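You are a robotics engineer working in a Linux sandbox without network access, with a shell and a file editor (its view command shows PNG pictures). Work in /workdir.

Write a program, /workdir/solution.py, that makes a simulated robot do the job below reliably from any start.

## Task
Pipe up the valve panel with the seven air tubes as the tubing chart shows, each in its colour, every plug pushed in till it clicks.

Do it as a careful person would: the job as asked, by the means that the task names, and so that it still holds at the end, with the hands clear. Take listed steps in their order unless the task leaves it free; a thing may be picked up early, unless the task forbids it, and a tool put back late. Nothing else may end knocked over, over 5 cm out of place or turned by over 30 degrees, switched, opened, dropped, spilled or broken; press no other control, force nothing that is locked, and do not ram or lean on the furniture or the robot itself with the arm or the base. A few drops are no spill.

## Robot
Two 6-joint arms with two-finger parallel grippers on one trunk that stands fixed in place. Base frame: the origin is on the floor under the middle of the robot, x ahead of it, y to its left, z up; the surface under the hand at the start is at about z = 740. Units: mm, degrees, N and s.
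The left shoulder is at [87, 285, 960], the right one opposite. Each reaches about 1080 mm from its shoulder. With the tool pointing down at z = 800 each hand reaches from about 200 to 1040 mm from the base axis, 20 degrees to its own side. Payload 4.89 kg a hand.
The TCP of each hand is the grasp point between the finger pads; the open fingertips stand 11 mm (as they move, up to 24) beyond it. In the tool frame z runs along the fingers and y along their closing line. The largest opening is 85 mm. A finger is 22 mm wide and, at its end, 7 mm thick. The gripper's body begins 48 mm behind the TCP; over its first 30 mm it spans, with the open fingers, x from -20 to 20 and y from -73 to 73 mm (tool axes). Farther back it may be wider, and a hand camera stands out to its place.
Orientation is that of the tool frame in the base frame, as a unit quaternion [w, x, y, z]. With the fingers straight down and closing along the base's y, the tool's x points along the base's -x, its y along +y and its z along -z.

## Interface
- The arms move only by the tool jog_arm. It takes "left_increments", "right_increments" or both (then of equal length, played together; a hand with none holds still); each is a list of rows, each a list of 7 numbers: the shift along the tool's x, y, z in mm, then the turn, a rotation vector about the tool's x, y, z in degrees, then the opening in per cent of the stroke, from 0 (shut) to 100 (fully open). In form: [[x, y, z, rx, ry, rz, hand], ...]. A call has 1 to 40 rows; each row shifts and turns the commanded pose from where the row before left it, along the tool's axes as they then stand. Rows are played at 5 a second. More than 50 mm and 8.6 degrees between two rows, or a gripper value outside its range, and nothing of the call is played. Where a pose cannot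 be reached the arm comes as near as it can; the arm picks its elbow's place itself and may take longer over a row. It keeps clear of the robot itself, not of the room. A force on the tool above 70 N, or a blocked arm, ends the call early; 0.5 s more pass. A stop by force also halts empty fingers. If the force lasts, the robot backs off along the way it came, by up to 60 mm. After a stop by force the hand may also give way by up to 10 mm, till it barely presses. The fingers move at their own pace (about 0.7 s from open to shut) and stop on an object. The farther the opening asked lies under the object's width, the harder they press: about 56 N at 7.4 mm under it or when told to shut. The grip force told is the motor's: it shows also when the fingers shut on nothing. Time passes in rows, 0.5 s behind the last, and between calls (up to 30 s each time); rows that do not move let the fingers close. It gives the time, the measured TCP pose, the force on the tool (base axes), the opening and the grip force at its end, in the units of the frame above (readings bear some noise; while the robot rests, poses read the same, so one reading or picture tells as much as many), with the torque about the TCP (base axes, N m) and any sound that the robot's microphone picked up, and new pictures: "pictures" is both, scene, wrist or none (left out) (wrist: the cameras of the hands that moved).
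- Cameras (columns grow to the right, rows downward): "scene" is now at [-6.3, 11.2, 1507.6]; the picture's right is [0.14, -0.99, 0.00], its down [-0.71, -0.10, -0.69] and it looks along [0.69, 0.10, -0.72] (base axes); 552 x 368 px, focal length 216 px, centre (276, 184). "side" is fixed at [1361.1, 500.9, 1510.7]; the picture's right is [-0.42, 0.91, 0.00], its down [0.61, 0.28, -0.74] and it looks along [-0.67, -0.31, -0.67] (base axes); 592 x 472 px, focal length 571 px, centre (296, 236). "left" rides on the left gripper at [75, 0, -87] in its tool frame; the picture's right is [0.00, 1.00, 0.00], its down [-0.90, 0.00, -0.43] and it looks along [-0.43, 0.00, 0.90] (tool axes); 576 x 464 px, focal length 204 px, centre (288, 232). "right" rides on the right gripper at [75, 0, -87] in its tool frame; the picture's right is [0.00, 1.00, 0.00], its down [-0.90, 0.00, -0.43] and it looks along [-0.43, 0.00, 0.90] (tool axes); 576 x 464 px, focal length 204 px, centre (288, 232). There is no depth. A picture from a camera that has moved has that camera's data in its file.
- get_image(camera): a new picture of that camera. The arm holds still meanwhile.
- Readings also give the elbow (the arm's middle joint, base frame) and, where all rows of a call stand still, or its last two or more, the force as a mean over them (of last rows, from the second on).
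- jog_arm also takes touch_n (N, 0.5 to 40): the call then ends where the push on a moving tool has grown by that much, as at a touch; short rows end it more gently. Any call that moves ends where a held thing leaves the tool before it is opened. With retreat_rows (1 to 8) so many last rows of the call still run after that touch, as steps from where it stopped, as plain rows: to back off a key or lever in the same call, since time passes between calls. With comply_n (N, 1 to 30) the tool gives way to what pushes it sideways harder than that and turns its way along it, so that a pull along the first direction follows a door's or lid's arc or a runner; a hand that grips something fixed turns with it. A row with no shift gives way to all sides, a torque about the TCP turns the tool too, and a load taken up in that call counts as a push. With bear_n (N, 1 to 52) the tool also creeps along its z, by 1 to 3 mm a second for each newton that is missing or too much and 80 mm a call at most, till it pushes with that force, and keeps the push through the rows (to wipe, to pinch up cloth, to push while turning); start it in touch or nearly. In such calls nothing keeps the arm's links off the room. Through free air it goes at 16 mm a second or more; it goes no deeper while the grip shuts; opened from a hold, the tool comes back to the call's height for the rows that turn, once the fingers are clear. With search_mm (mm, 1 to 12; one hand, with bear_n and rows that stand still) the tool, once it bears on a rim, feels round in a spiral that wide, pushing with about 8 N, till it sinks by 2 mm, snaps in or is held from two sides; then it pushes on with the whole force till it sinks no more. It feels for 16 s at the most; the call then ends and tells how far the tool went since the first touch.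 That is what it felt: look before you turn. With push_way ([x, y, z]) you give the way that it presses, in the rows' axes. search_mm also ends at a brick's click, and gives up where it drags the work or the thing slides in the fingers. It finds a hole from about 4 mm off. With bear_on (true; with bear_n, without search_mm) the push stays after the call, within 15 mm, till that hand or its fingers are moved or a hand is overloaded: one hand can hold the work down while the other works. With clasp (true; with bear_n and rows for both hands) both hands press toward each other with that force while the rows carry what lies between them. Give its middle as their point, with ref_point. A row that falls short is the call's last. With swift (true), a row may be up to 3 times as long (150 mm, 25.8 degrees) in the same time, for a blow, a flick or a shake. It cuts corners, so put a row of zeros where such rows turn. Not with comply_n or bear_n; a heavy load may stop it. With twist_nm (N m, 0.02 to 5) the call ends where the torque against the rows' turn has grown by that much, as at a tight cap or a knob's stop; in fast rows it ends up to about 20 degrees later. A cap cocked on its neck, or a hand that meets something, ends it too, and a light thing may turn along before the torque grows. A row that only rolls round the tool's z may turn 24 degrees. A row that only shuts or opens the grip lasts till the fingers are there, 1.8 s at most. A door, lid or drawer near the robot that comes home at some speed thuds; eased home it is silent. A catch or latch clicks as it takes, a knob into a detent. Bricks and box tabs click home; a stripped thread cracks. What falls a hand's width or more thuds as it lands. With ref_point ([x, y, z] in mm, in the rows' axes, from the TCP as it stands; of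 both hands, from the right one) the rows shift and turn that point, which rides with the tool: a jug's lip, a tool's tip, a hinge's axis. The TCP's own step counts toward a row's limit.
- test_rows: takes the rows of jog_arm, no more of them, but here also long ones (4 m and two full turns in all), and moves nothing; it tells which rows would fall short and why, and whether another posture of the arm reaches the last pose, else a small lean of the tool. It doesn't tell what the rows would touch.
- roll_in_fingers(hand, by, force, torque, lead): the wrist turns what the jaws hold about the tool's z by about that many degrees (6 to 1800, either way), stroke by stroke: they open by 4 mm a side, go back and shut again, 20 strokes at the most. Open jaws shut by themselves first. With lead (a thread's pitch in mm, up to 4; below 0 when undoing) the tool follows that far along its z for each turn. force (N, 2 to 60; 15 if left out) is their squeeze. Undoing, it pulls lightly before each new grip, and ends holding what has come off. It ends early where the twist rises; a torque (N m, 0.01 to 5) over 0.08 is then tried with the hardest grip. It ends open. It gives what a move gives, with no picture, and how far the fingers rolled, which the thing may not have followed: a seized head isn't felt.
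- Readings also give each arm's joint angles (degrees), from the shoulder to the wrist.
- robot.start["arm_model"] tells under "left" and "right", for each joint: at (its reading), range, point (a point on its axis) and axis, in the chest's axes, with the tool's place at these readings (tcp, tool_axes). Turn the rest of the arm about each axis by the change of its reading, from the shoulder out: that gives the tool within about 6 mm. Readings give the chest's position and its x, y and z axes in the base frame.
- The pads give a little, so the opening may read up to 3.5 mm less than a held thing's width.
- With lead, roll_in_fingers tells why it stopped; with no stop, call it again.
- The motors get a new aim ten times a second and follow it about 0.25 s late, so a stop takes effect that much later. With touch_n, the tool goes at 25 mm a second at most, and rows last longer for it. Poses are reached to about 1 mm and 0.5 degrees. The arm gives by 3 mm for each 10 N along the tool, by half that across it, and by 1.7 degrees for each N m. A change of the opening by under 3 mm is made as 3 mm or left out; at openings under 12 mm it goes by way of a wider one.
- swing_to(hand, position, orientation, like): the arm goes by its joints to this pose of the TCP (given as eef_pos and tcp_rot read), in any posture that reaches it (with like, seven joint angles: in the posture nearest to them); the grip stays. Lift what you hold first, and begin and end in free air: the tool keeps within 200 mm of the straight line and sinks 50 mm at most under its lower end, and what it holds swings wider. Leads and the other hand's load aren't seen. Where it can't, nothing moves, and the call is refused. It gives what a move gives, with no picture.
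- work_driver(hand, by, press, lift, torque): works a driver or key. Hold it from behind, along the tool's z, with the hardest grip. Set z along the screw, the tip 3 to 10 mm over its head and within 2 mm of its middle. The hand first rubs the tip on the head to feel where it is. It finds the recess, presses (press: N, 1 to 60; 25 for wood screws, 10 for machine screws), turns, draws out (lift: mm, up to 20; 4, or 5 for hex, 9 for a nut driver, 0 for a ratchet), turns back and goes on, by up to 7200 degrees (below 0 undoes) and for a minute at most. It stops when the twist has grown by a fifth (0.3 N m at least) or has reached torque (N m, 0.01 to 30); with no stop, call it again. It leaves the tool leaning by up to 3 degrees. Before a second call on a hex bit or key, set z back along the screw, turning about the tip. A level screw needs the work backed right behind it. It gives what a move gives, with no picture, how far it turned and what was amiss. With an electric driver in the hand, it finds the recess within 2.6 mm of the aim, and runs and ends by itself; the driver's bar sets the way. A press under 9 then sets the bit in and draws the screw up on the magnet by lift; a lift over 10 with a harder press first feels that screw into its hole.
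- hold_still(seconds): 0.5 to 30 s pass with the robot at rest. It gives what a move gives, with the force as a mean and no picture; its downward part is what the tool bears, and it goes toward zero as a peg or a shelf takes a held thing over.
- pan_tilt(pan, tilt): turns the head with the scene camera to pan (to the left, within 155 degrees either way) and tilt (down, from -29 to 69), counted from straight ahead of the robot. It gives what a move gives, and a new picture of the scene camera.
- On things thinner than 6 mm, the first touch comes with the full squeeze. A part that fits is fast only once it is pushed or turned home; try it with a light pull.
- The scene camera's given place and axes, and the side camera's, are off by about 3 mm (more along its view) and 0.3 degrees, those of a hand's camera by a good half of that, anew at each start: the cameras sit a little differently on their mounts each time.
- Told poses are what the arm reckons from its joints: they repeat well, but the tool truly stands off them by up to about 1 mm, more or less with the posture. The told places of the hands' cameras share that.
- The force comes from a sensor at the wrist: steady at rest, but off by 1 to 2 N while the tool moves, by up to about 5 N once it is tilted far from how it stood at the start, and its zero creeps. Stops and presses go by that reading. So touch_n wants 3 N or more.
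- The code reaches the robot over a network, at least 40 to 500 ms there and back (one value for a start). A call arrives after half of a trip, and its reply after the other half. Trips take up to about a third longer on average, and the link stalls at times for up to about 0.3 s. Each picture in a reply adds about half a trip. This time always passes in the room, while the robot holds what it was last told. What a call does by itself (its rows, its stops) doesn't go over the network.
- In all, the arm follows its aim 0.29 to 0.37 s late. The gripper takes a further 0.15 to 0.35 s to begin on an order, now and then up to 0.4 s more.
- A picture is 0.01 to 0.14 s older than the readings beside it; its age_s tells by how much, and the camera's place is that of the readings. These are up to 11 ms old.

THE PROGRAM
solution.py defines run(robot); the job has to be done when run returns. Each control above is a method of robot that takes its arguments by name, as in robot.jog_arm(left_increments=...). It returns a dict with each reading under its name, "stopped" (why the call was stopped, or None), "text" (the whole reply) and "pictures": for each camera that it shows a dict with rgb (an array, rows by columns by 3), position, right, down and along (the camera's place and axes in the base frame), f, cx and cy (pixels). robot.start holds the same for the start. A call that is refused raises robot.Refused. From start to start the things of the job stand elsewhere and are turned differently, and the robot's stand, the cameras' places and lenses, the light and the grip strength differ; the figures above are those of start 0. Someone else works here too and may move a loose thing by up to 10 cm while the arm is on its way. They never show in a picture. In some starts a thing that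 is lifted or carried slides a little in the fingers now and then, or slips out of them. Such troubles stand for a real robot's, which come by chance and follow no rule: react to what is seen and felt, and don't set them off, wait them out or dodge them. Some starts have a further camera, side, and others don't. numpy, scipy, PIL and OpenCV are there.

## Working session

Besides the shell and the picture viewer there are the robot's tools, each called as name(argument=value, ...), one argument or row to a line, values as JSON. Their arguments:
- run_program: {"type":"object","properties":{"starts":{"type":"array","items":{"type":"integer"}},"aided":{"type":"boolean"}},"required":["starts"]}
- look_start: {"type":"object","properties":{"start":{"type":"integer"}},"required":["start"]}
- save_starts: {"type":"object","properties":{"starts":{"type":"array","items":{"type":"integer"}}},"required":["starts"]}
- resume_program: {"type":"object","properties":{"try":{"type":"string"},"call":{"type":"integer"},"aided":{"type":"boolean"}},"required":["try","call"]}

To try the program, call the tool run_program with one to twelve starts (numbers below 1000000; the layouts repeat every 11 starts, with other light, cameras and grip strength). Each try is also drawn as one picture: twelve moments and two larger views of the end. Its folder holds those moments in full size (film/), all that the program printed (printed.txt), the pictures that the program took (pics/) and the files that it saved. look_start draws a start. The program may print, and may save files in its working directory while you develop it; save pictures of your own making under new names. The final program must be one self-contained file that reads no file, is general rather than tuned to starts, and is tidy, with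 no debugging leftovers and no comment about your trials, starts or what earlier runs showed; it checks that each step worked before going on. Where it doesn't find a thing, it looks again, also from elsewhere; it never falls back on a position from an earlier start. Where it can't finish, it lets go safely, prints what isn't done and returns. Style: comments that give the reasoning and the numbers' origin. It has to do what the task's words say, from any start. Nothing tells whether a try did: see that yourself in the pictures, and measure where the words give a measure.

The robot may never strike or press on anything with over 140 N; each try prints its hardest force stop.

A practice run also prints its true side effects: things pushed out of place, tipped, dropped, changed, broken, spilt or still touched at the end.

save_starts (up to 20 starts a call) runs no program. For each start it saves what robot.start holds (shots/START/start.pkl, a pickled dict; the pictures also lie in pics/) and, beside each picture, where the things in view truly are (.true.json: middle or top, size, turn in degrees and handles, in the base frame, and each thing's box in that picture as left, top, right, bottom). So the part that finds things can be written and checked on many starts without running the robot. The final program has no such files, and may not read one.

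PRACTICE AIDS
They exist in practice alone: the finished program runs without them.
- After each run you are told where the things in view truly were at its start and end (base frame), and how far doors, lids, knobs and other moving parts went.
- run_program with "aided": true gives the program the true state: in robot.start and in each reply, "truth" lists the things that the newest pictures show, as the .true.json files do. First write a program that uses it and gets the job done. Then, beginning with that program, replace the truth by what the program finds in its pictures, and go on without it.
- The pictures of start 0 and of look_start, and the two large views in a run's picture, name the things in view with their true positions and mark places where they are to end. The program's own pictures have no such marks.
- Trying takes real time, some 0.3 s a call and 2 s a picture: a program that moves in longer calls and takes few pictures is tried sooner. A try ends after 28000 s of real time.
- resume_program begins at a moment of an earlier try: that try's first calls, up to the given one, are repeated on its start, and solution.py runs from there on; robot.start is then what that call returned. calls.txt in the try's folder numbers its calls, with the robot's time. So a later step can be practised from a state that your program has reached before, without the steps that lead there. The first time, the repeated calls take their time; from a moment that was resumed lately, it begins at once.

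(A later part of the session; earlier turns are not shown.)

```bash
cd /workdir && cat src/c_vision.py
```

```text
# ------------------------------------------------------------------ vision

class View:
    """One picture of a hand camera, with the camera's place."""

    def __init__(self, picture, mount=np.zeros(6)):
        self.picture = picture
        self.rgb = np.asarray(picture["rgb"], np.float32)
        self.maps = {}
        self.remount(mount)

    def remount(self, mount):
        """Correct the told place by a shift and a turn in the camera's own axes."""
        told = np.array([self.picture[k] for k in ("right", "down", "along")], float).T
        self.position = np.array(self.picture["position"], float) + told @ mount[:3]
        self.axes = told @ Rotation.from_rotvec(np.radians(mount[3:])).as_matrix()

    def project(self, points):
        q = (points - self.position) @ self.axes
        centre = np.array([self.picture["cx"], self.picture["cy"]])
        return centre + self.picture["f"] * q[..., :2] / np.maximum(q[..., 2:], 1)

    def likeness(self, kind):
        """Per pixel, from 0 to 1, how much it looks like a tube of that colour.

        A colour's excess over the root of its brightness changes least between
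        shade and glare: blue and yellow plastic give 4.5 to 8.5, the beige table
        and the grey metal under 2.3. Black plastic is both darker and greyer than
        the table, which a shadow is not. The "plain" kinds are the bare excess of
        a colour: blur leaves their edges in place, whatever lies behind.
        """
        if kind not in self.maps:
            r, g, b = cv2.split(cv2.GaussianBlur(self.rgb, (0, 0), 0.6))
            if kind == "plain blue":
                value = (b - r) / 130
            elif kind == "plain yellow":
                value = (np.minimum(r, g) - b) / 130
            elif kind == "blue":
                value = ((b - r) / np.sqrt(b + r + 10) - 1.3) / 4
            elif kind == "yellow":
                value = ((np.minimum(r, g) - b) / np.sqrt(np.minimum(r, g) + b + 10) - 2.2) / 3
            elif kind == "plain black":
                value = 1.3 - 1.3 * cv2.morphologyEx(g, cv2.MORPH_OPEN, np.ones((5, 5))) / np.percentile(g, 85)
            else:
                bright, warm = np.maximum(np.maximum(r, g), b), (r + g - 2 * b) / (r + g + 2 * b + 20)
                around = np.maximum(cv2.medianBlur(bright.astype(np.uint8), 51), 0.7 * np.percentile(bright, 75))
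                table = max(np.percentile(warm[bright > np.percentile(bright, 65)], 60), 0.05)
                dark = cv2.morphologyEx((1.02 - bright / around) / 0.25, cv2.MORPH_CLOSE, np.ones((3, 3)))
                value = np.min([dark, (0.9 - warm / table) / 0.5, (warm + 0.16) / 0.06], axis=0)
            if "black" not in kind:
                # Glare drives a colour's own channels to their limit and bleaches a
                # stripe along the sleeve, which is filled in from both its sides.
                own = b if "blue" in kind else np.minimum(r, g)
                value = np.where(own > 0.94 * np.percentile(own, 99.9),
                                 cv2.morphologyEx(value, cv2.MORPH_CLOSE, np.ones((7, 7))), value)
            self.maps[kind] = np.clip(value, 0, 1.5 if "plain" in kind else 1).astype(np.float32)
        return self.maps[kind]

    def sample(self, kind, points):
        """Likeness at the places where these points show; 0 outside the picture."""
        image = self.likeness(kind)
        u, v = np.moveaxis(self.project(points) - 0.5, -1, 0)
        inside = (u >= 0) & (v >= 0) & (u < image.shape[1] - 1) & (v < image.shape[0] - 1)
        u, v = u * inside, v * inside
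        i, j = v.astype(int), u.astype(int)
        s, t = u - j, v - i
        return inside * ((image[i, j] * (1 - s) + image[i, j + 1] * s) * (1 - t)
                         + (image[i + 1, j] * (1 - s) + image[i + 1, j + 1] * s) * t)

    def on_circle(self, kind, centres, radius):
        """Likeness round level circles, twelve values for each centre."""
        return self.sample(kind, centres[..., None, :] + radius * heading(np.arange(0, 360, 30)))


def find_panel(views):
    """Rough place of the panel from its pattern of 14 blue dots, or None."""
    step = 3
    xs, ys = np.arange(400, 1200, step), np.arange(-700, 700, step)
    points = grid(xs, ys, [TABLE_ABOUT - TABLE - 3]).astype(float)
    dots = np.zeros((len(xs), len(ys)), np.float32)
    for view in views:
        top = view.sample("plain blue", points).reshape(dots.shape).astype(np.float32)
        spot = cv2.GaussianBlur(top, (0, 0), 4 / step) - cv2.GaussianBlur(top, (0, 0), 12 / step)
        # The cap keeps a few strong blots (plugs, the chart) from outweighing the pattern.
        dots = np.maximum(dots, np.clip(spot / 0.15, 0, 1))
    dots = cv2.GaussianBlur(dots, (0, 0), 1)
    best_score, best = 0, None
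    for yaw in np.arange(-30, 31, 1.0):
        shifts = np.round(Panel((0, 0, 0), yaw).to_base(MODEL)[:, :2] / step).astype(int)
        score = np.mean([np.roll(dots, -shift, (0, 1)) for shift in shifts], axis=0)
        i, j = np.unravel_index(score.argmax(), score.shape)
        if score[i, j] > best_score:
            best_score, best = score[i, j], Panel((xs[i], ys[j], TABLE_ABOUT - TABLE), yaw)
    DEBUG("coarse", best_score, best.origin, best.yaw)
    return best if best_score > 0.5 else None


def find_collar(view, near, reach):
    """The middle of the free collar within reach of a point, at its height, or None.

    A collar is a blue ring from 4 to 8 mm round a grey bore. The bore is the mark
    to go by, as the ring's outside is drawn out by its wall in a slanting view.
    """
    centre = near
    for span, step in ((reach, 0.75), (0.8, 0.1)):
        offsets = np.arange(-span, span + 0.01, step)
        centres = centre + grid(offsets, offsets, [0])
        ring = view.on_circle("plain blue", centres, 5.6)
        bore = view.on_circle("plain blue", centres, 2.6).mean(-1)
        best = np.argmax(ring.mean(-1) - bore)
        centre = centres[best]
    middle = view.sample("plain blue", centre)
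    # A ring that is blue all round is neither partly hidden nor a piece of tube.
    whole = ring[best].min() > max(0.25, 0.45 * ring[best].max())
    return centre if whole and middle < 0.7 * ring[best].mean() else None


def calibrate(views, panel):
    """Fit the panel's place and the camera's mount to the collars that views show.

    Returns (panel, mount), or None if too few collars agree. The mount is held
    near its told place by the stated scatter of about 2 mm and 0.2 degrees.
    """
    x = np.r_[panel.origin, panel.yaw, np.zeros(6)]

    def misses(x):
        ports = Panel(x[:3], x[3]).to_base(MODEL)
        out = []
        for view, (indices, pixels) in zip(views, seen):
            view.remount(x[4:])
            out.append((view.project(ports[indices]) - pixels).ravel())
        return np.concatenate(out + [x[4:7] * 0.3 / 2, x[7:] * 0.3 / 0.2])

    for reach in (9, 3):
        seen = []
        for view in views:
            view.remount(x[4:])
            found = [find_collar(view, p, reach) for p in Panel(x[:3], x[3]).to_base(MODEL)]
            indices = [i for i, p in enumerate(found) if p is not None]
            seen.append((indices, view.project(np.reshape([found[i] for i in indices], (-1, 3)))))
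        if sum(len(indices) for indices, _ in seen) < 16:
            return None
        x = least_squares(misses, x, loss="soft_l1", f_scale=0.3).x
    DEBUG("calib", [len(i) for i, _ in seen], x, np.median(np.abs(misses(x))))
    return (Panel(x[:3], x[3]), x[4:]) if np.median(np.abs(misses(x))) < 0.7 else None


def outline(view, centres, axes, grow):
    """Points on the outline of sleeves (grown by so many mm) as the view sees them.

    These are both flanks, the far end's rim, and just the corners of the near
    end, whose middle lies behind steel.
    """
    sight = unit(centres - view.position)
    away = axes * np.sign(np.sum(axes * sight, -1, keepdims=True) + 1e-9)
    across = unit(np.cross(away, sight))
    t, a = np.linspace(-0.85, 0.85, 9), np.radians([35, 60, 90, 120, 145, -35, -145])
    along = np.r_[t * HALF_SLEEVE, t * HALF_SLEEVE, np.sign(a) * (HALF_SLEEVE + grow)]
    side = np.r_[np.ones(9), -np.ones(9), np.cos(a)] * (SLEEVE_RADIUS + grow)
    rim = np.r_[np.zeros(18), np.sin(a)] * (SLEEVE_RADIUS + grow)
    return (centres[:, None] + along[:, None] * away[:, None] + side[:, None] * across[:, None]
            + rim[:, None] * np.cross(away, across)[:, None])


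def sleeve_match(views, kind, centres, axes, band):
    """How well sleeves so placed fit: colour just inside the outline, none just outside."""
    return np.mean([(view.sample(kind, outline(view, centres, axes, -band))
                     - view.sample(kind, outline(view, centres, axes, band))).mean(-1)
                    for view in views], axis=0)


def refine_sleeve(views, colour, centre, axis, shifts, tilts):
    """Climb to the best fit, moving along shifts and tilting the axis toward tilts."""
    shifts, tilts = np.reshape(shifts, (-1, 3)), np.reshape(tilts, (-1, 3))
    moves = grid(*[(0, -1, 1)] * (len(shifts) + len(tilts)))
    plain = "plain " + colour
    for kind, step, band, times in ((colour, 1.5, 2.5, 8), (plain, 0.7, 1.6, 3), (plain, 0.3, 1.2, 4), (plain, 0.12, 1, 4)):
        for _ in range(times):
            centres = centre + step * moves[:, :len(shifts)] @ shifts
            axes = unit(axis + step / HALF_SLEEVE * moves[:, len(shifts):] @ tilts)
            best = sleeve_match(views, kind, centres, axes, band).argmax()
            centre, axis = centres[best], axes[best]
            if best == 0:
                break
    return sleeve_match(views, colour, centre[None], axis[None], 2.5)[0], centre, axis


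def find_sleeves(views, colour, points, directions, shifts):
    """Sleeves near any of these points and directions: (match, centre, axis), best first."""
    for view in views:
        # A sleeve is 13 mm thick and a tube 4: only a sleeve covers this cross.
        cross = 3.5 * np.array([view.axes[:, 0], view.axes[:, 1], -view.axes[:, 0], -view.axes[:, 1]])
        points = points[view.sample(colour, points) > 0.45]
        points = points[view.sample(colour, points[:, None] + cross).min(-1) > 0.3]
    if not len(points):
        return []
    scores = np.array([sleeve_match(views, colour, points, np.tile(d, (len(points), 1)), 3)
                       for d in directions])
    left, found = scores.max(0), []
    while left.max() > 0.3 and len(found) < 20:
        best = left.argmax()
        axis = directions[scores[:, best].argmax()]
        tilts = [X, Y] if len(shifts) == 3 else np.cross(Z, axis)
        found.append(refine_sleeve(views, colour, points[best], axis, shifts, tilts))
        left[np.linalg.norm(points - points[best], axis=1) < HALF_SLEEVE] = 0
    found.sort(key=lambda sleeve: -sleeve[0])
    return [sleeve for i, sleeve in enumerate(found)
            if all(np.linalg.norm(sleeve[1] - better[1]) > 9 for better in found[:i])]


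def tube_beyond(view, colour, centre, way):
    """How clearly a tube runs on from a sleeve's end that way (past its 4 mm steel ring)."""
    across = unit(np.cross(way, centre - view.position))
    places = centre + np.arange(18, 34, 3)[:, None, None] * way + np.arange(-5, 6)[:, None] * across
    seen = view.sample(colour, places)
    return (seen[:, :-2] + seen[:, 1:-1] + seen[:, 2:]).max(1).mean() / 3


def square_up(views, colour, centre, axis):
    """Refine a sleeve by what each view tells best: its shift and tilt across the sight.

    The tilt toward a camera shows only in the sleeve's ends, which are chamfered
    and mislead. Returns (centre, axis, degrees by which the views disagree).
    """
    for _ in range(2):
        across = [unit(np.cross(axis, centre - view.position)) for view in views]
        fits = [refine_sleeve([view], colour, centre, axis, a, a) for view, a in zip(views, across)]
        ways = np.array(across + [axis])
        seen = np.array([((c - centre) @ a, x @ a) for (_, c, x), a in zip(fits, across)] + [(0, 0)])
        change = np.linalg.lstsq(ways, seen, rcond=None)[0]
        centre, axis = centre + change[:, 0], unit(axis + change[:, 1])
        centre = refine_sleeve(views, colour, centre, axis, axis, [])[1]
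    return centre, axis, np.degrees(np.abs(ways @ change - seen)[:, 1].max())


def find_hanging(views, colour, panel, near):
    """The plug that hangs still near a point, as (centre, axis toward the tip), or None.

    The last view is a second picture from the place of the one before it.
    """
    *views, later = views
    offsets = np.arange(-105, 106, 3.0)
    points = near + grid(offsets, offsets, offsets)
    # Neither a plug on the table nor one in the panel is meant.
    points = points[(points[:, 2] > TABLE_ABOUT + 35) & (panel.outside(points, FITTINGS) > 10)]
    directions = unit(np.r_[[-Z], 0.3 * heading(np.arange(0, 360, 60)) - Z,
                            0.7 * heading(np.arange(0, 360, 30)) - Z])
    for match, centre, axis in find_sleeves(views, colour, points, directions, [X, Y, Z])[:3]:
        if match < 0.5:
            break
        centre, axis, discord = square_up(views, colour, centre, axis)
        across = unit(np.cross(axis, centre - later.position))
        places = [refine_sleeve([view], colour, centre, axis, across, [])[1] for view in (views[-1], later)]
        least = min(sleeve_match([view], colour, centre[None], axis[None], 2.5)[0] for view in views + [later])
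        DEBUG("hanging", round(match, 2), centre, axis * 57.3, "discord", discord, "least", least, "drift", np.linalg.norm(places[0] - places[1]))
        # A plug that swings, or has its like behind it, does not fit all views alike.
        if discord < 3 and least > 0.55 * match and np.linalg.norm(places[0] - places[1]) < 1.2:
            return centre, axis
    return None


def find_lying(view, colour, panel, reach):
    """Plugs that lie in the open: (drawback, centre, axis toward the tip), best first."""
    points = panel.to_base(grid(np.arange(*BENCH[:2], 3), np.arange(*BENCH[2:], 3), [0]))
    points = points[np.linalg.norm((points - view.position)[:, :2], axis=1) < reach]
    points[:, 2] = panel.origin[2] + TABLE + SLEEVE_RADIUS + 8 * (panel.outside(points, PLATE) < 0)
    # The fingertips show 20 px below the picture's middle.
    points = points[view.project(points)[:, 1] < view.picture["cy"] + 14]
    # What shows on or behind the fittings (up to 80 mm high) is no lying plug.
    sight = view.position - points
    for height in (0, 40, 80):
        keep = panel.outside(points + sight * height / sight[:, 2:], FITTINGS) > 0
        points, sight = points[keep], sight[keep]
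    plugs = []
    for match, centre, axis in find_sleeves([view], colour, points, heading(np.arange(0, 180, 15)), [X, Y]):
        behind, ahead = (tube_beyond(view, colour, centre, way) for way in (-axis, axis))
        if ahead > behind:
            behind, ahead, axis = ahead, behind, -axis
        # The open fingers come down 10 to 18 mm from the axis and sweep inward.
        beside = grid(np.arange(-12, 13, 3), np.r_[-19:-10:2, 11:20:2]) @ [axis, np.cross(Z, axis)] + centre
        blue, yellow, black, dark = (view.sample(kind, beside - 3 * Z) > 0.5
                                     for kind in ("blue", "yellow", "black", "plain black"))
        clutter = np.mean(blue | yellow | black & dark)
        # A sleeve has a sharp edge on both flanks, unlike a shadow or the table's rim.
        inner, outer = (view.sample("plain " + colour, outline(view, centre[None], axis[None], grow)[0, :18])
                        for grow in (-2, 2))
        doubt = 1.3 - match - min((inner - outer).reshape(2, 9).mean(1).min(), 0.3)
        if doubt > 0.72 or behind < 0.25 or clutter > 0.6:
            continue
        on_plate_edge = np.ptp(np.sign(panel.outside(beside, PLATE))) > 0
        drawback = (4 * clutter + 1.5 * on_plate_edge + 1.5 * doubt
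                    + 3 * max(0, 0.4 - (behind - ahead)) + (panel.outside(centre, FITTINGS) < 35))
        plugs.append((drawback, centre, axis))
        DEBUG("lying", colour, match, centre, azimuth_of(axis), behind, ahead, clutter, "doubt", doubt, "drawback", drawback)
    return sorted(plugs, key=lambda plug: plug[0])
```

```bash
cd /workdir && cat src/d_arms.py src/dbg.py src/fault.py
```

```text
# ------------------------------------------------------------------ motion

class Trouble(Exception):
    """A step did not work out; the caller takes stock and tries again."""


class Pose:
    """Where a tool is to be: TCP position, and azimuth and lean as in attitude()."""

    def __init__(self, position, azimuth, lean):
        self.position, self.azimuth, self.lean = np.array(position, float), azimuth, lean
        self.axes = attitude(azimuth, lean)

    def shifted(self, by):
        return Pose(self.position + by, self.azimuth, self.lean)

    def toward(self, goal, share):
        return Pose(self.position + share * (goal.position - self.position),
                    self.azimuth + share * (goal.azimuth - self.azimuth),
                    self.lean + share * (goal.lean - self.lean))


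class Arms:
    """Moves both hands to poses in the base frame, by the robot's relative rows."""

    def __init__(self, robot):
        self.robot, self.reply = robot, robot.start
        self.opening = {h: 85.0 for h in HANDS}
        self.mount = {h: np.zeros(6) for h in HANDS}
        self.sounds = ""                   # all that was heard so far
        self.aim, self.pose = {}, {}       # the commanded (position, axes), and that as a Pose
        for hand in HANDS:
            self.set_aim(hand, *self.measured(hand), 0)

    def measured(self, hand):
        w, x, y, z = self.reply[hand + "_tcp_rot"]
        return np.array(self.reply[hand + "_eef_pos"], float), Rotation.from_quat([x, y, z, w]).as_matrix()

    def height(self, hand):
        return self.reply[hand + "_eef_pos"][2]

    def gap(self, hand):
        return self.reply[hand + "_finger_gap"]

    def strained(self, hand):
        """Whether the hand pushes or pulls; the sensor's zero may be off by 5 N."""
        return np.linalg.norm(self.reply[hand + "_contact_force"]) > 8

    def set_aim(self, hand, position, axes, about):
        azimuth = about + wrap(azimuth_of(axes[:, 1]) - 90 - about)
        lean = np.degrees(np.arctan2(axes[:, 2] @ heading(azimuth), -axes[2, 2]))
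        self.aim[hand], self.pose[hand] = (position, axes), Pose(position, azimuth, lean)

    def jog(self, rows, **options):
        try:
            self.reply = self.robot.jog_arm(**{h + "_increments": rows[h] for h in rows}, **options)
        except self.robot.Refused as refusal:
            raise Trouble("a move was refused: %s" % refusal) from None
        self.sounds += str(self.reply.get("heard") or "")

    def move(self, *legs, opening=None, pace=45, touch=None, look=False, again=True):
        """Go through legs, each {hand: Pose}; returns True if a touch ended the move.

        pace is the longest row in mm, touch a force that ends the move.
        """
        self.opening.update(opening or {})
        hands = [h for h in HANDS if h in (opening or {}) or any(h in leg for leg in legs)]
        paths = {h: [self.pose[h]] for h in hands}
        for leg in legs or [{}]:
            ends = {h: (paths[h][-1], leg.get(h, paths[h][-1])) for h in hands}
            # A row may turn by 8.6 degrees at most.
            rows = max(max(np.linalg.norm(b.position - a.position) / pace,
                           np.hypot(b.azimuth - a.azimuth, b.lean - a.lean) / 7.5, 1)
                       for a, b in ends.values())
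            # Free moves start and end softly, which makes their middle 1.5 times as fast.
            soft = rows > 1 and not touch
            shares = np.linspace(0, 1, int(np.ceil(rows * (1.5 if soft else 1))) + 1)[1:]
            for h, (a, b) in ends.items():
                paths[h] += [a.toward(b, s * s * (3 - 2 * s) if soft else s) for s in shares]
        self.play(paths, touch, look)
        stopped = self.reply["stopped"]
        short = max([self.follow(h, paths[h]) for h in hands])
        DEBUG_MOVE(self, hands, paths)
        if stopped and not (touch and "as much as was asked" in stopped):
            raise Trouble(stopped)
        if not stopped and short > 3 and again:
            # Rows go by the tool's axes: a degree's error in them is 5 mm after 300.
            return self.move({h: paths[h][-1] for h in hands}, pace=pace, touch=touch, look=look, again=False)
        if not stopped and short > 6:
            raise Trouble("a hand fell %.0f mm short of its aim" % short)
        return bool(stopped)

    def play(self, paths, touch, look):
        rows = {}
        for hand, path in paths.items():
            poses = [self.aim[hand]] + [(p.position, p.axes) for p in path[1:]]
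            rows[hand] = [np.r_[a.T @ (q - p), np.degrees(Rotation.from_matrix(a.T @ b).as_rotvec()),
                                self.opening[hand] / 0.85].tolist()
                          for (p, a), (q, b) in zip(poses, poses[1:])]
        for first in range(0, len(path) - 1, 40):       # 40 rows to a call
            options = {"touch_n": touch} if touch else {}
            if look and first + 40 >= len(path) - 1:
                options["pictures"] = "wrist"
            self.jog({h: rows[h][first:first + 40] for h in rows}, **options)
            if self.reply["stopped"]:
                break

    def follow(self, hand, path):
        """Keep track of the robot's commanded pose; returns how far a free hand fell short."""
        position, axes = self.measured(hand)
        goal = path[-1]
        short = np.linalg.norm(position - goal.position)
        if self.reply["stopped"]:
            # The robot now commands the place where the tool got to.
            goal = min(path, key=lambda p: np.linalg.norm(position - p.position))
        elif self.strained(hand):
            # The arm is springy, and its command stands while the tool is held back.
            position, axes, short = goal.position, goal.axes, 0
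        elif short < 3:
            # Poses are met with a scatter of 1 mm; going part way to the reading
            # keeps the reckoning from drifting without taking that scatter over.
            position = goal.position + 0.4 * (position - goal.position)
            axes = Rotation.from_rotvec(0.4 * Rotation.from_matrix(axes @ goal.axes.T).as_rotvec()).as_matrix() @ goal.axes
        self.set_aim(hand, position, axes, goal.azimuth)
        return short

    def bear(self, hand, force, rows, **options):
        """Push straight down with a force; returns True if something clicked home."""
        heard = len(self.sounds)
        self.jog({hand: [[0] * 6 + [self.opening[hand] / 0.85]] * rows}, bear_n=force,
                 push_way=(self.aim[hand][1].T @ -Z).tolist(), **options)
        self.set_aim(hand, *self.measured(hand), self.pose[hand].azimuth)
        DEBUG_MOVE(self, [hand], {hand: [self.pose[hand]]})
        return "snap" in self.sounds[heard:]

    def wait(self, seconds):
        self.reply = self.robot.hold_still(seconds=seconds)
        self.sounds += str(self.reply.get("heard") or "")

    def view(self, hand, fresh=False):
        """The hand camera's picture from where it stands now."""
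        picture = self.reply.get("pictures", {}).get(hand)
        if fresh or picture is None:
            picture = self.robot.get_image(camera=hand)["pictures"][hand]
        return View(picture, self.mount[hand])


np.set_printoptions(precision=1, suppress=True, linewidth=190)
import pickle, sys, traceback
LOG = []
OUT = open('debug.txt', 'w')
def DEBUG(*a): print('     ', *[round(float(x), 2) if isinstance(x, (float, np.floating)) else x for x in a], file=OUT, flush=True)
def DEBUG_MOVE(arms, hands, paths):
    r = arms.reply
    f = sys._getframe(2)
    while f.f_code.co_name in ('carry', 'move', 'bear', '<genexpr>'): f = f.f_back
    tag = f'{f.f_code.co_name}:{f.f_lineno}'
    for h in hands:
        p = np.array(r[h + '_eef_pos'])
        print(f'#{len(LOG)} {r["time"]} {tag} {h[0].upper()}', p, 'err', (p - paths[h][-1].position).round(1), 'az %.0f ln %.1f' % (arms.pose[h].azimuth, arms.pose[h].lean),
              'F', r[h + '_contact_force'], 'gap', r[h + '_finger_gap'], r.get('heard') or '', (r['stopped'] or '').replace('the force on the tool changed by as much as was asked', 'TOUCH')[:90], file=OUT, flush=True)
def truth_near(colour, near):
    for o in LOG[::-1][:3]:
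        L = [t for t in o.get('truth', []) if t['name'] == colour + ' tube plug']
        if L:
            t = min(L, key=lambda t: np.linalg.norm(t['centre'] - near))
            return t if np.linalg.norm(t['centre'] - near) < 40 else None
def TRUTH(colour, near):
    t = truth_near(colour, near)
    if t: DEBUG('   truth', t['centre'], 'tilt', t['tilt'], 'truth-est', (t['centre'] - near).round(1))
def TRUTH_IN_HAND(arms, hand, colour, lean, port=None):
    p, R = arms.measured(hand); ax = R @ [np.sin(np.radians(lean)), 0, np.cos(np.radians(lean))]
    near = p + PINCH * R[:, 2] + (SLEEVE_DROP + 7) * ax
    t = truth_near(colour, near)
    if t:
        e = t['centre'] - near
        DEBUG('   inhand', hand, 'ahead/side/down', np.array([e @ np.cross(ax, R[:, 1]), e @ R[:, 1], e @ ax]), 'tilt', t['tilt'], 'expected tilt', np.degrees(np.arccos(min(1, -ax[2]))), '' if port is None else t['centre'] - port)
class Spy:
    def __init__(s, r): s._r = r; s.start = r.start; s.Refused = r.Refused
    def __getattr__(s, k):
        f = getattr(s._r, k)
        def g(**kw):
            o = f(**kw); LOG.append(o); return o
        return g
def DEBUG_SIDE(robot):
    if 'side' in robot.start['pictures']: robot.get_image(camera='side')
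TROUBLES = []
class Enough(Exception): pass
def DEBUG_LIMIT():
    TROUBLES.append(1)
    if len(TROUBLES) >= 10: raise Enough()
_run = run
def run(robot):
    try: _run(Spy(robot))
    except Enough: print('enough')
    finally: pickle.dump([robot.start] + LOG, open('log.pkl', 'wb'))

_Spy = Spy
class Spy(_Spy):
    def __init__(s, r):
        super().__init__(r); s.rng = np.random.default_rng(int(r.start['pictures']['left']['rgb'][::7, ::7].sum())); s.last = r.start; s.shut = {h: False for h in HANDS}; s.calm = 0
    def jog_arm(s, **kw):
        f = sys._getframe(1); names = []
        while f: names.append(f.f_code.co_name); f = f.f_back
        holders = [h for h in HANDS if s.shut[h] and 11 < s.last[h + '_finger_gap'] < 14]
        for h in HANDS:
            if h + '_increments' in kw:
                s.shut[h] = kw[h + '_increments'][-1][6] == 0
                if not s.shut[h] and h in holders: holders.remove(h)
        s.calm -= 1
        if holders and s.calm < 0 and 'bear_n' not in kw and not {'push', 'recover'} & set(names):
            h = holders[s.rng.integers(len(holders))]; rows = kw.get(h + '_increments')
            if s.rng.random() < (0.0045 * min(len(rows), 25) if rows else 0.015):
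                s.calm = 25
                if rows and len(rows) > 7:
                    i = s.rng.integers(len(rows) - 6)
                    kw[h + '_increments'] = [r[:6] + [28 if i <= j < i + 5 else 0] for j, r in enumerate(rows)]
                else:
                    i = -1; LOG.append(s._r.jog_arm(**{h + '_increments': [[0] * 6 + [g] for g in (28, 28, 28, 28, 0, 0, 0, 0)]}))
                DEBUG('FAULT', h, 'of', len(holders), 'row', i, len(rows or []), [n for n in names if n in ('pick', 'take_tube', 'sight_hanging', 'take_hanging', 'let_go', 'plug_in', 'holes')][0])
        s.last = s._r.jog_arm(**kw); LOG.append(s.last); return s.last
def DEBUG_LIMIT():
    TROUBLES.append(1)
    if len(TROUBLES) >= 22: raise Enough()
_print = print
def print(*a, **k):
    if k or not str(a[0]).startswith('Trouble'): _print(*a, **k)
```

```bash
cd /workdir && cat src/e_job.py
```

```text
# --------------------------------------------------------------------- job

# The tubing chart: colour, then (port, azimuth, lean) for the left and the right
# hand. A fitted tube stands as an arch 125 mm high, so the order works from the
# middle of the panel outward, and each hand leans away from the arches there are.
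CHART = [
    ("yellow", ("TEAL SHUT", -60, 42), ("3B", 10, 35)),
    ("blue", ("TEAL OPEN", -60, 42), ("3A", 0, 35)),
    ("blue", ("2A", -10, 35), ("BLACK OPEN", 55, 35)),
    ("yellow", ("2B", 0, 35), ("BLACK SHUT", 55, 35)),
    ("yellow", ("RED SHUT", -60, 33), ("1B", -3, 35)),
    ("blue", ("RED OPEN", -60, 33), ("1A", -3, 35)),
    ("black", ("AIR OUT", -85, 33), ("AIR IN", 0, 35)),
]

# Places in the panel's frame, as (x, y, z, azimuth, lean) for left and right.
CALIBRATION = [((60, 90, 110, 0, 10), (60, -190, 110, 0, 10)),
               ((40, 40, 80, -55, 30), (40, -150, 80, 55, 30)),
               ((10, 30, 60, -10, 30), (10, -170, 60, 10, 30)),
               ((60, 70, 90, -80, 15), (60, -190, 90, 80, 15))]
SURVEY = [((-100, 240, 190, 0, 5), (-100, -340, 190, 0, 5)),
          ((-100, 90, 190, -20, 0), (-100, -190, 190, 20, 0)),
          ((0, 380, 190, -30, 0), (0, -470, 190, 30, 0))]
PARKED = {"left": (-120, 380, 190, -30, 0), "right": (-120, -480, 190, 30, 0)}
STATION = (-150, -60, 55)        # where a hanging plug is taken: over the free table
GRASP_TURN = 60                  # there each hand faces this far inward
CLEAR = 190                      # a TCP this high passes over the arches

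FINGERTIP = 23.5                 # the nearly shut fingertips, beyond the TCP
PINCH = 12                       # where a plug's axis crosses the fingers' centre line
SLEEVE_DROP = 9                  # the sleeve's middle below that; the fingers clear the collar by 7 mm
TIP_DROP = SLEEVE_DROP + HALF_SLEEVE + STEM


def gripping(point, azimuth, lean):
    """The pose whose fingers cross a plug's axis at this point."""
    return Pose(point - PINCH * attitude(azimuth, lean)[:, 2], azimuth, lean)


class Job:
    def __init__(self, robot):
        self.arms = Arms(robot)
        self.panel = {}                        # as each hand's own camera and joints see it
        self.grip = {h: None for h in HANDS}   # "flat", "upright", "askew", "tube" or None
        self.seated = set()                    # the hands whose plug has clicked home
        self.way_out = None                    # among the ports: heights to rise to, poses to go back to
        self.missed = []                       # places where picking up came to nothing

    def local(self, hand, x, y, z, azimuth, lean):
        panel = self.panel[hand]
        return Pose(panel.to_base((x, y, z)), panel.yaw + azimuth, lean)

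    def both(self, places):
        return {h: self.local(h, *place) for h, place in zip(HANDS, places)}

    def inward(self, hand, by):
        """An azimuth turned toward the other hand, which keeps the wrists apart."""
        return self.panel[hand].yaw - SIDE[hand] * by

    def station(self, hand):
        """Where a hanging plug is taken; near the robot's middle, as the upper arm is almost stretched."""
        x, y, z = self.panel[hand].to_base(STATION)
        return np.array([x, np.clip(y, -40, 40), z])

    def has_sleeve(self, hand):
        """A 13 mm sleeve reads 12.7 between the shut pads, the bare tube 1.6."""
        return self.arms.opening[hand] == 0 and 11 < self.arms.gap(hand) < 14

    def check_grips(self):
        for hand in HANDS:
            if self.grip[hand] not in (None, "tube") and not self.has_sleeve(hand):
                raise Trouble("the plug slipped from the %s hand" % hand)

    def carry(self, *legs, **options):
        touched = self.arms.move(*legs, **options)
        self.check_grips()
        return touched

    # ---- finding the panel

    def locate(self):
        """Find the panel, and with it how each camera sits on its hand."""
        arms = self.arms
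        for attempt, aside in enumerate((None, 130, 330)):
            if aside:
                arms.move({h: Pose((620, SIDE[h] * aside, TABLE_ABOUT + 290), 0, 12) for h in HANDS}, look=True)
            rough = find_panel([arms.view(h) for h in HANDS])
            if rough is None:
                continue
            self.panel = {h: rough for h in HANDS}
            views = {h: [] for h in HANDS}
            for places in CALIBRATION:
                # Another try looks from a little farther back, where the light falls otherwise.
                arms.move({h: pose.shifted(-15 * attempt * X) for h, pose in self.both(places).items()}, look=True)
                for hand in HANDS:
                    views[hand].append(arms.view(hand))
            fits = {h: calibrate(views[h], rough) for h in HANDS}
            if all(fits.values()):
                for hand in HANDS:
                    self.panel[hand], arms.mount[hand] = fits[hand]
                return
        raise Trouble("the panel's ports are not to be seen")

    # ---- taking a tube

    def pick_pose(self, hand, centre, axis):
        """Fingers straight down over a lying sleeve, the camera on the side of its tip."""
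        bearing = azimuth_of(centre - (60, 420 * SIDE[hand], 0))
        azimuth = bearing + wrap(azimuth_of(-axis) - bearing)
        return Pose(centre + (FINGERTIP - SLEEVE_RADIUS) * Z, azimuth, 0), abs(azimuth - bearing)

    def choose(self, colour):
        """Look over the table; returns the hand and the plug that is best to take."""
        choices = []
        for places in SURVEY:
            self.arms.move(self.both(places), look=True)
            for hand in HANDS:
                view = self.arms.view(hand)
                for drawback, centre, axis in find_lying(view, colour, self.panel[hand], 420):
                    drawback += np.linalg.norm(centre - view.position) / 300
                    drawback += 2 * sum(np.linalg.norm(centre - place) < 20 for place in self.missed)
                    drawback += 3 * (self.pick_pose(hand, centre, axis)[1] > 150)
                    choices.append((drawback, hand, centre, axis))
            # A plug in the open, 400 mm from the camera, comes to less than this.
            if any(choice[0] < 2.2 for choice in choices):
                break
        if not choices:
            raise Trouble("no %s plug is to be seen" % colour)
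        return min(choices, key=lambda choice: choice[0])[1:]

    def pick(self, colour):
        """Lift a tube off the table by one plug."""
        arms = self.arms
        hand, centre, axis = self.choose(colour)
        panel, other = self.panel[hand], OTHER[hand]
        arms.move({other: self.local(other, *PARKED[other])})
        for _ in range(4):
            pose = self.pick_pose(hand, centre, axis)[0]
            over = pose.shifted((panel.origin[2] + CLEAR - pose.position[2]) * Z)
            legs = [{hand: over}] if np.linalg.norm((arms.pose[hand].position - over.position)[:2]) > 20 else []
            arms.move(*legs, {hand: pose.shifted(80 * Z)}, opening={hand: 21}, look=True)
            plugs = find_lying(arms.view(hand), colour, panel, 220)
            self.missed.append(centre)
            if not plugs:
                raise Trouble("the plug is not where it seemed to be")
            before = centre, axis
            _, centre, axis = min(plugs, key=lambda plug: np.linalg.norm(plug[1] - centre) / 15 + plug[0])
            TRUTH(colour, centre + 7 * axis)
            if np.linalg.norm(centre - before[0]) < 12 and axis @ before[1] > 0.95:
                break
        pose = self.pick_pose(hand, centre, axis)[0]
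        arms.move({hand: pose.shifted(18 * Z)}, pace=25)
        arms.move({hand: pose.shifted(-4 * Z)}, pace=3, touch=5)
        arms.move(opening={hand: 0})
        if not self.has_sleeve(hand):
            arms.move(opening={hand: 21})
            raise Trouble("the fingers did not shut on the sleeve alone")
        self.grip[hand], self.missed = "flat", []
        # Rising toward the far end peels the tube off the table without dragging it.
        # That high, an arm does not reach far across the robot's middle.
        top = pose.shifted(385 * Z - 170 * axis)
        top.position[1] = SIDE[hand] * max(SIDE[hand] * top.position[1], -40)
        self.carry({hand: pose.shifted(200 * Z - 70 * axis)}, {hand: top}, pace=35)

    def sight_hanging(self, hand, colour, near):
        """Look at the plug that hangs near a point till its place is sure; returns (centre, axis)."""
        arms = self.arms
        # Another height shifts aside what lies behind the plug, or hides it.
        for height in (85, 65, 100, 75, 125, 85):
            # Seen along the table's length, the plug has plain table behind it.
            views = []
            for turn in (112, 86, GRASP_TURN):
                azimuth = self.inward(hand, turn)
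                self.carry({hand: Pose(near - 55 * heading(azimuth) + height * Z, azimuth, 25)}, opening={hand: 85}, look=True)
                views.append(arms.view(hand))
            plug = find_hanging(views + [arms.view(hand, fresh=True)], colour, self.panel[hand], near)
            if plug is None:
                arms.wait(8)        # a swing dies down in about half a minute
            elif np.linalg.norm(plug[0] - near) < 35:
                return plug
            else:
                near = plug[0]
        raise Trouble("no hanging plug is to be seen")

    def take_hanging(self, hand, colour, near, lean):
        """Take the plug that hangs near a point, so that it stands upright at that lean."""
        arms = self.arms
        centre, axis = self.sight_hanging(hand, colour, near)
        azimuth = self.inward(hand, GRASP_TURN)
        TRUTH(colour, centre + 7 * axis)
        ahead = heading(azimuth)
        # Shutting rights a sideways tilt, but one along the fingers' plane stays: lean with it.
        tilt = np.degrees(np.arctan2(axis @ ahead, -axis[2]))
        pose = gripping(centre - SLEEVE_DROP * axis, azimuth, lean + tilt)
        self.carry({hand: pose.shifted(-40 * ahead)}, opening={hand: 45})
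        self.carry({hand: pose}, pace=15)
        arms.move(opening={hand: 0}, look=True)
        TRUTH_IN_HAND(arms, hand, colour, lean)
        if not self.has_sleeve(hand):
            self.let_go(hand)
            raise Trouble("the fingers missed the hanging plug")
        self.grip[hand] = "upright"

    def let_go(self, hand):
        """Open, and back away from the plug that the other hand keeps hanging."""
        pose = self.arms.pose[hand]
        self.grip[hand] = None
        self.arms.move(opening={hand: 50})
        self.carry({hand: pose.shifted(-65 * heading(pose.azimuth) + 10 * Z)})

    def take_tube(self, colour, leans):
        """From whatever the hands hold, come to hold both plugs upright."""
        if not any(self.grip.values()):
            self.pick(colour)
        if "upright" not in self.grip.values():
            upper = next(h for h in HANDS if self.grip[h])
            lower, azimuth = OTHER[upper], self.inward(upper, GRASP_TURN)
            station = self.station(lower)
            # From a flat grip the far plug hangs 68 mm ahead of the TCP and 305 below.
            self.carry({upper: Pose(station - 68 * heading(azimuth) + 305 * Z, azimuth, 0)}, pace=35)
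            self.take_hanging(lower, colour, station, leans[lower])
        for lower in HANDS:
            if self.grip[lower] == "upright":
                continue
            # From an upright grip the tube arches over, and its far plug hangs some
            # 40 mm aside and 235 below. A plug is brought to point down there before
            # it is let go, since the tube keeps a bend that it is left with.
            upper = OTHER[lower]
            station, beside = self.station(lower), SIDE[lower] * heading(self.panel[lower].yaw + 90)
            up, low = self.inward(upper, GRASP_TURN), self.inward(lower, GRASP_TURN)
            legs = [{upper: gripping(station + 110 * Z, up, leans[upper]),
                     lower: Pose(station + 170 * Z + 160 * beside, low, 35)},
                    {upper: gripping(station + 243 * Z, up, leans[upper])}]
            if self.grip[lower]:
                legs[1][lower] = gripping(station + 40 * beside, low, 75 if self.grip[lower] == "flat" else leans[lower])
            self.carry(*legs)
            DEBUG_SIDE(self.arms.robot)
            if self.grip[lower]:
                self.let_go(lower)
            self.take_hanging(lower, colour, station + 40 * beside, leans[lower])

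    # ---- plugging in

    def plug_in(self, colour, ends, height):
        """Carry both plugs to their ports, coming in from that height, and push them home."""
        arms = self.arms
        home = {h: gripping(self.panel[h].port(port) + TIP_DROP * Z, self.panel[h].yaw + azimuth, lean)
                for h, (port, azimuth, lean) in ends.items()}
        # Come in low and across the new arch, so that no hand descends on an old one.
        way = heading(0.7 * azimuth_of(np.cross(home["left"].position - home["right"].position, Z)))
        start = {h: home[h].shifted(height * Z - 130 * way) for h in HANDS}
        self.carry(start)
        DEBUG_SIDE(arms.robot)
        self.way_out = {h: home[h].position[2] + 12 for h in HANDS}, start
        if self.carry({h: home[h].shifted(10 * Z - 15 * way) for h in HANDS},
                      {h: home[h].shifted(10 * Z) for h in HANDS}, pace=5, touch=12, look=True):
            raise Trouble("something is in the way of the ports")
        DEBUG_SIDE(arms.robot)
        for hand in HANDS:
            port = self.panel[hand].port(ends[hand][0])
            collar = find_collar(arms.view(hand), port, 4)
            DEBUG("collar", hand, None if collar is None else (collar - port) @ attitude(home[hand].azimuth, 0))
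            TRUTH_IN_HAND(arms, hand, colour, ends[hand][2], port)
            if collar is not None:
                home[hand] = home[hand].shifted(collar - port)
        # Both holes are found before either plug is pushed, so the tube is seldom half
        # fitted. The one whose depth is farthest from the usual 6 mm is pushed first.
        seekers = {h: self.holes(h, home[h]) for h in HANDS}
        found = {h: next(seekers[h], False) for h in HANDS}
        for hand in sorted(HANDS, key=lambda h: (found[h], -abs(home[h].position[2] - arms.height(h) - 6))):
            while found[hand] and not self.push(hand, home[hand]):
                found[hand] = next(seekers[hand], False)
            if not found[hand]:
                self.grip[hand] = "askew"
                raise Trouble("the plug does not go into " + ends[hand][0])

    def bear(self, hand, force, rows, **options):
        """Bear down on a plug, and note it if it clicks home."""
        if self.arms.bear(hand, force, rows, **options):
            self.seated.add(hand)

    def holes(self, hand, home):
        """Feel round the port; yields each time that the stem may stand in its mouth."""
        arms = self.arms
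        # The search finds a hole from 4 mm off. The jaws centre a plug sideways,
        # so a larger error can only lie along the fingers' plane.
        for ahead in (0, 6, -6):
            now = arms.pose[hand]
            self.carry({hand: now.shifted((home.position[2] + 7 - now.position[2]) * Z)},
                       {hand: home.shifted(ahead * heading(home.azimuth) + 7 * Z)}, pace=10)
            self.bear(hand, 11, 2, search_mm=6)
            self.check_grips()
            depth = home.position[2] - arms.height(hand)
            DEBUG("probe", hand, ahead, "depth", depth, "sunk", -arms.reply.get("the %s tool went since the first touch" % hand, (0, 0, 0))[2])
            # This light push takes a stem 4 to 10 mm in; beside the collar it drops 13 or more.
            if hand in self.seated or depth < 12:
                yield True

    def press(self, hand, home):
        """Push ever harder till the plug clicks, then ease off; returns the depth reached."""
        arms = self.arms
        # Side loads jam the stem, so the hand gives way to them. The force is
        # raised in steps, as from 40 N on the sleeve creeps through the fingers.
        for force in (34, 43, 52):
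            self.bear(hand, force, 9, comply_n=2)
            depth = home.position[2] - arms.height(hand)
            DEBUG("push", hand, force, "depth", depth, "snap" * (hand in self.seated))
            # A stem that has not even reached the seal, 4 mm in, stands on the rim.
            if hand in self.seated or depth < 2.5 or arms.reply["stopped"] or not self.has_sleeve(hand):
                break
        # The springy arm is now commanded up to 30 mm deeper than it stands, and would
        # dive onto the panel if the fingers opened. A slight push takes that back.
        for _ in range(4):
            if arms.strained(hand):
                self.bear(hand, 2, 10, comply_n=2)
        self.check_grips()
        return depth

    def push(self, hand, home):
        """Push a plug home from the mouth of its hole; True if it clicked."""
        arms = self.arms
        for _ in range(3):
            depth = self.press(hand, home)
            pose = arms.pose[hand]
            if hand not in self.seated:
                # A stem that is well in holds against a light pull, and can be gripped anew.
                self.carry({hand: pose.shifted(8 * Z)}, pace=4)
                if arms.height(hand) > pose.position[2] + 4:
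                    return False
                arms.move({hand: pose})
            elif depth < STEM + 6:
                # Deeper than this, the fingertips may rest on the collar and take the push.
                return True
            arms.move(opening={hand: 21})
            arms.move({hand: pose.shifted((depth - STEM + (0 if hand in self.seated else 4)) * Z)})
            self.carry(opening={hand: 0})
        return hand in self.seated

    def withdraw(self):
        """Open a little and draw both hands out along their fingers, the way that hooks nothing."""
        arms = self.arms
        self.grip = {h: None for h in HANDS}
        arms.move(opening={h: 22 for h in HANDS})
        goal = {}
        for hand in HANDS:
            pose = arms.pose[hand]
            rise = self.panel[hand].origin[2] + CLEAR - pose.position[2]
            goal[hand] = pose.shifted(pose.axes[:, 2] * max(rise, 0) / pose.axes[2, 2])
        # A tube that brushes a finger slides off it at a pull far below what holds a plug.
        if all(arms.move(goal, pace=5, touch=8) for _ in range(3)):
            raise Trouble("a hand is caught on a tube")
        self.seated, self.way_out = set(), None
        DEBUG_SIDE(arms.robot)

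    # ---- setting things right

    def take_stock(self):
        """Note which hands have lost their plug; the fingers may still pinch its tube."""
        for hand in HANDS:
            if self.grip[hand] and not self.has_sleeve(hand):
                self.grip[hand] = "tube" if self.arms.gap(hand) > 0.8 else None

    def lay_down(self):
        """Put the tube back on the free table, trailing it out lengthwise."""
        arms = self.arms
        holders = [h for h in HANDS if self.grip[h]]
        for hand in holders[1:]:
            self.let_go(hand)
        for hand in holders[:1]:
            side, other = SIDE[hand], OTHER[hand]
            x, y, _ = self.panel[hand].to_local(self.station(hand) + 15 * X)
            arms.move({hand: self.local(hand, x, y, 330, -60 * side, 20),
                       other: self.local(other, x, y - 280 * side, CLEAR, 45 * side, 10)}, pace=35)
            arms.move({hand: self.local(hand, x, y + 290 * side, TABLE + 75, -90 * side, 10)}, pace=25)
            arms.move({hand: arms.pose[hand].shifted(-38 * Z)}, pace=5, touch=5)
            self.grip[hand] = None
            arms.move(opening={hand: 40})
            arms.move({hand: arms.pose[hand].shifted((CLEAR - TABLE) * Z)})

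    def recover(self, afresh):
        """Get clear of the panel with whatever is still held; afresh also lays that down."""
        arms = self.arms
        self.take_stock()
        if self.way_out:
            # Straight up first, which draws a stem out of its port, even one that has clicked.
            heights, poses = self.way_out
            for _ in range(8):
                low = [h for h in HANDS if arms.height(h) < heights[h]]
                if low:
                    arms.move({h: arms.pose[h].shifted(8 * Z) for h in low}, pace=4)
            self.seated = set()
            arms.move(poses, pace=15)
            self.way_out = None
            self.take_stock()
        for hand in HANDS:
            if self.grip[hand] == "tube" and self.grip[OTHER[hand]]:
                self.let_go(hand)
        for hand in HANDS:
            if not self.grip[hand]:
                pose = arms.pose[hand]
                rise = max(self.panel[hand].origin[2] + CLEAR - pose.position[2], 0)
                aside = SIDE[hand] * 120 * Y if self.grip[OTHER[hand]] else 0
                arms.move({hand: pose.shifted(rise * Z + aside)}, opening={hand: 40})
        if afresh or not {"flat", "upright"} & set(self.grip.values()):
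            self.lay_down()

    def give_up(self):
        """Put down what is held and clear the hands, as far as that can be done."""
        for step in (lambda: self.recover(afresh=True), self.withdraw):
            try:
                step()
            except Trouble as trouble:
                print("While letting go: %s." % trouble)
        self.seated, self.way_out = set(), None

    def stand_back(self):
        """Take the empty hands well away from the tubes."""
        try:
            self.arms.move({h: self.arms.pose[h].shifted(40 * Z) for h in HANDS},
                           {h: self.local(h, *PARKED[h]).shifted(40 * Z) for h in HANDS})
        except Trouble as trouble:
            print("While standing back: %s." % trouble)

    def fit(self, colour, ends):
        """Fit one tube, trying again after trouble; True if both plugs clicked home."""
        for attempt in range(10):
            try:
                if len(self.seated) < 2:
                    if attempt:
                        self.recover(afresh=attempt % 4 == 0)
                    self.take_tube(colour, {h: ends[h][2] for h in HANDS})
                    self.plug_in(colour, ends, (50, 75, 35)[attempt % 3])
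                self.withdraw()
                return True
            except Trouble as trouble:
                DEBUG("TROUBLE", trouble)
                print("Trouble with the tube for %s: %s." % (ends["left"][0], trouble))
                DEBUG_SIDE(self.arms.robot)
                DEBUG_LIMIT()
        self.give_up()
        return False


def run(robot):
    job = Job(robot)
    try:
        job.locate()
    except Trouble as trouble:
        print("Not done: no tube is fitted, as %s." % trouble)
        return
    undone = []
    for colour, *ends in CHART:
        DEBUG("=====", colour, ends)
        if not job.fit(colour, dict(zip(HANDS, ends))):
            undone.append("the %s tube from %s to %s" % (colour, ends[0][0], ends[1][0]))
    job.stand_back()
    print("Not done: %s." % ", ".join(undone) if undone else "All seven tubes are in; every plug has clicked.")
```

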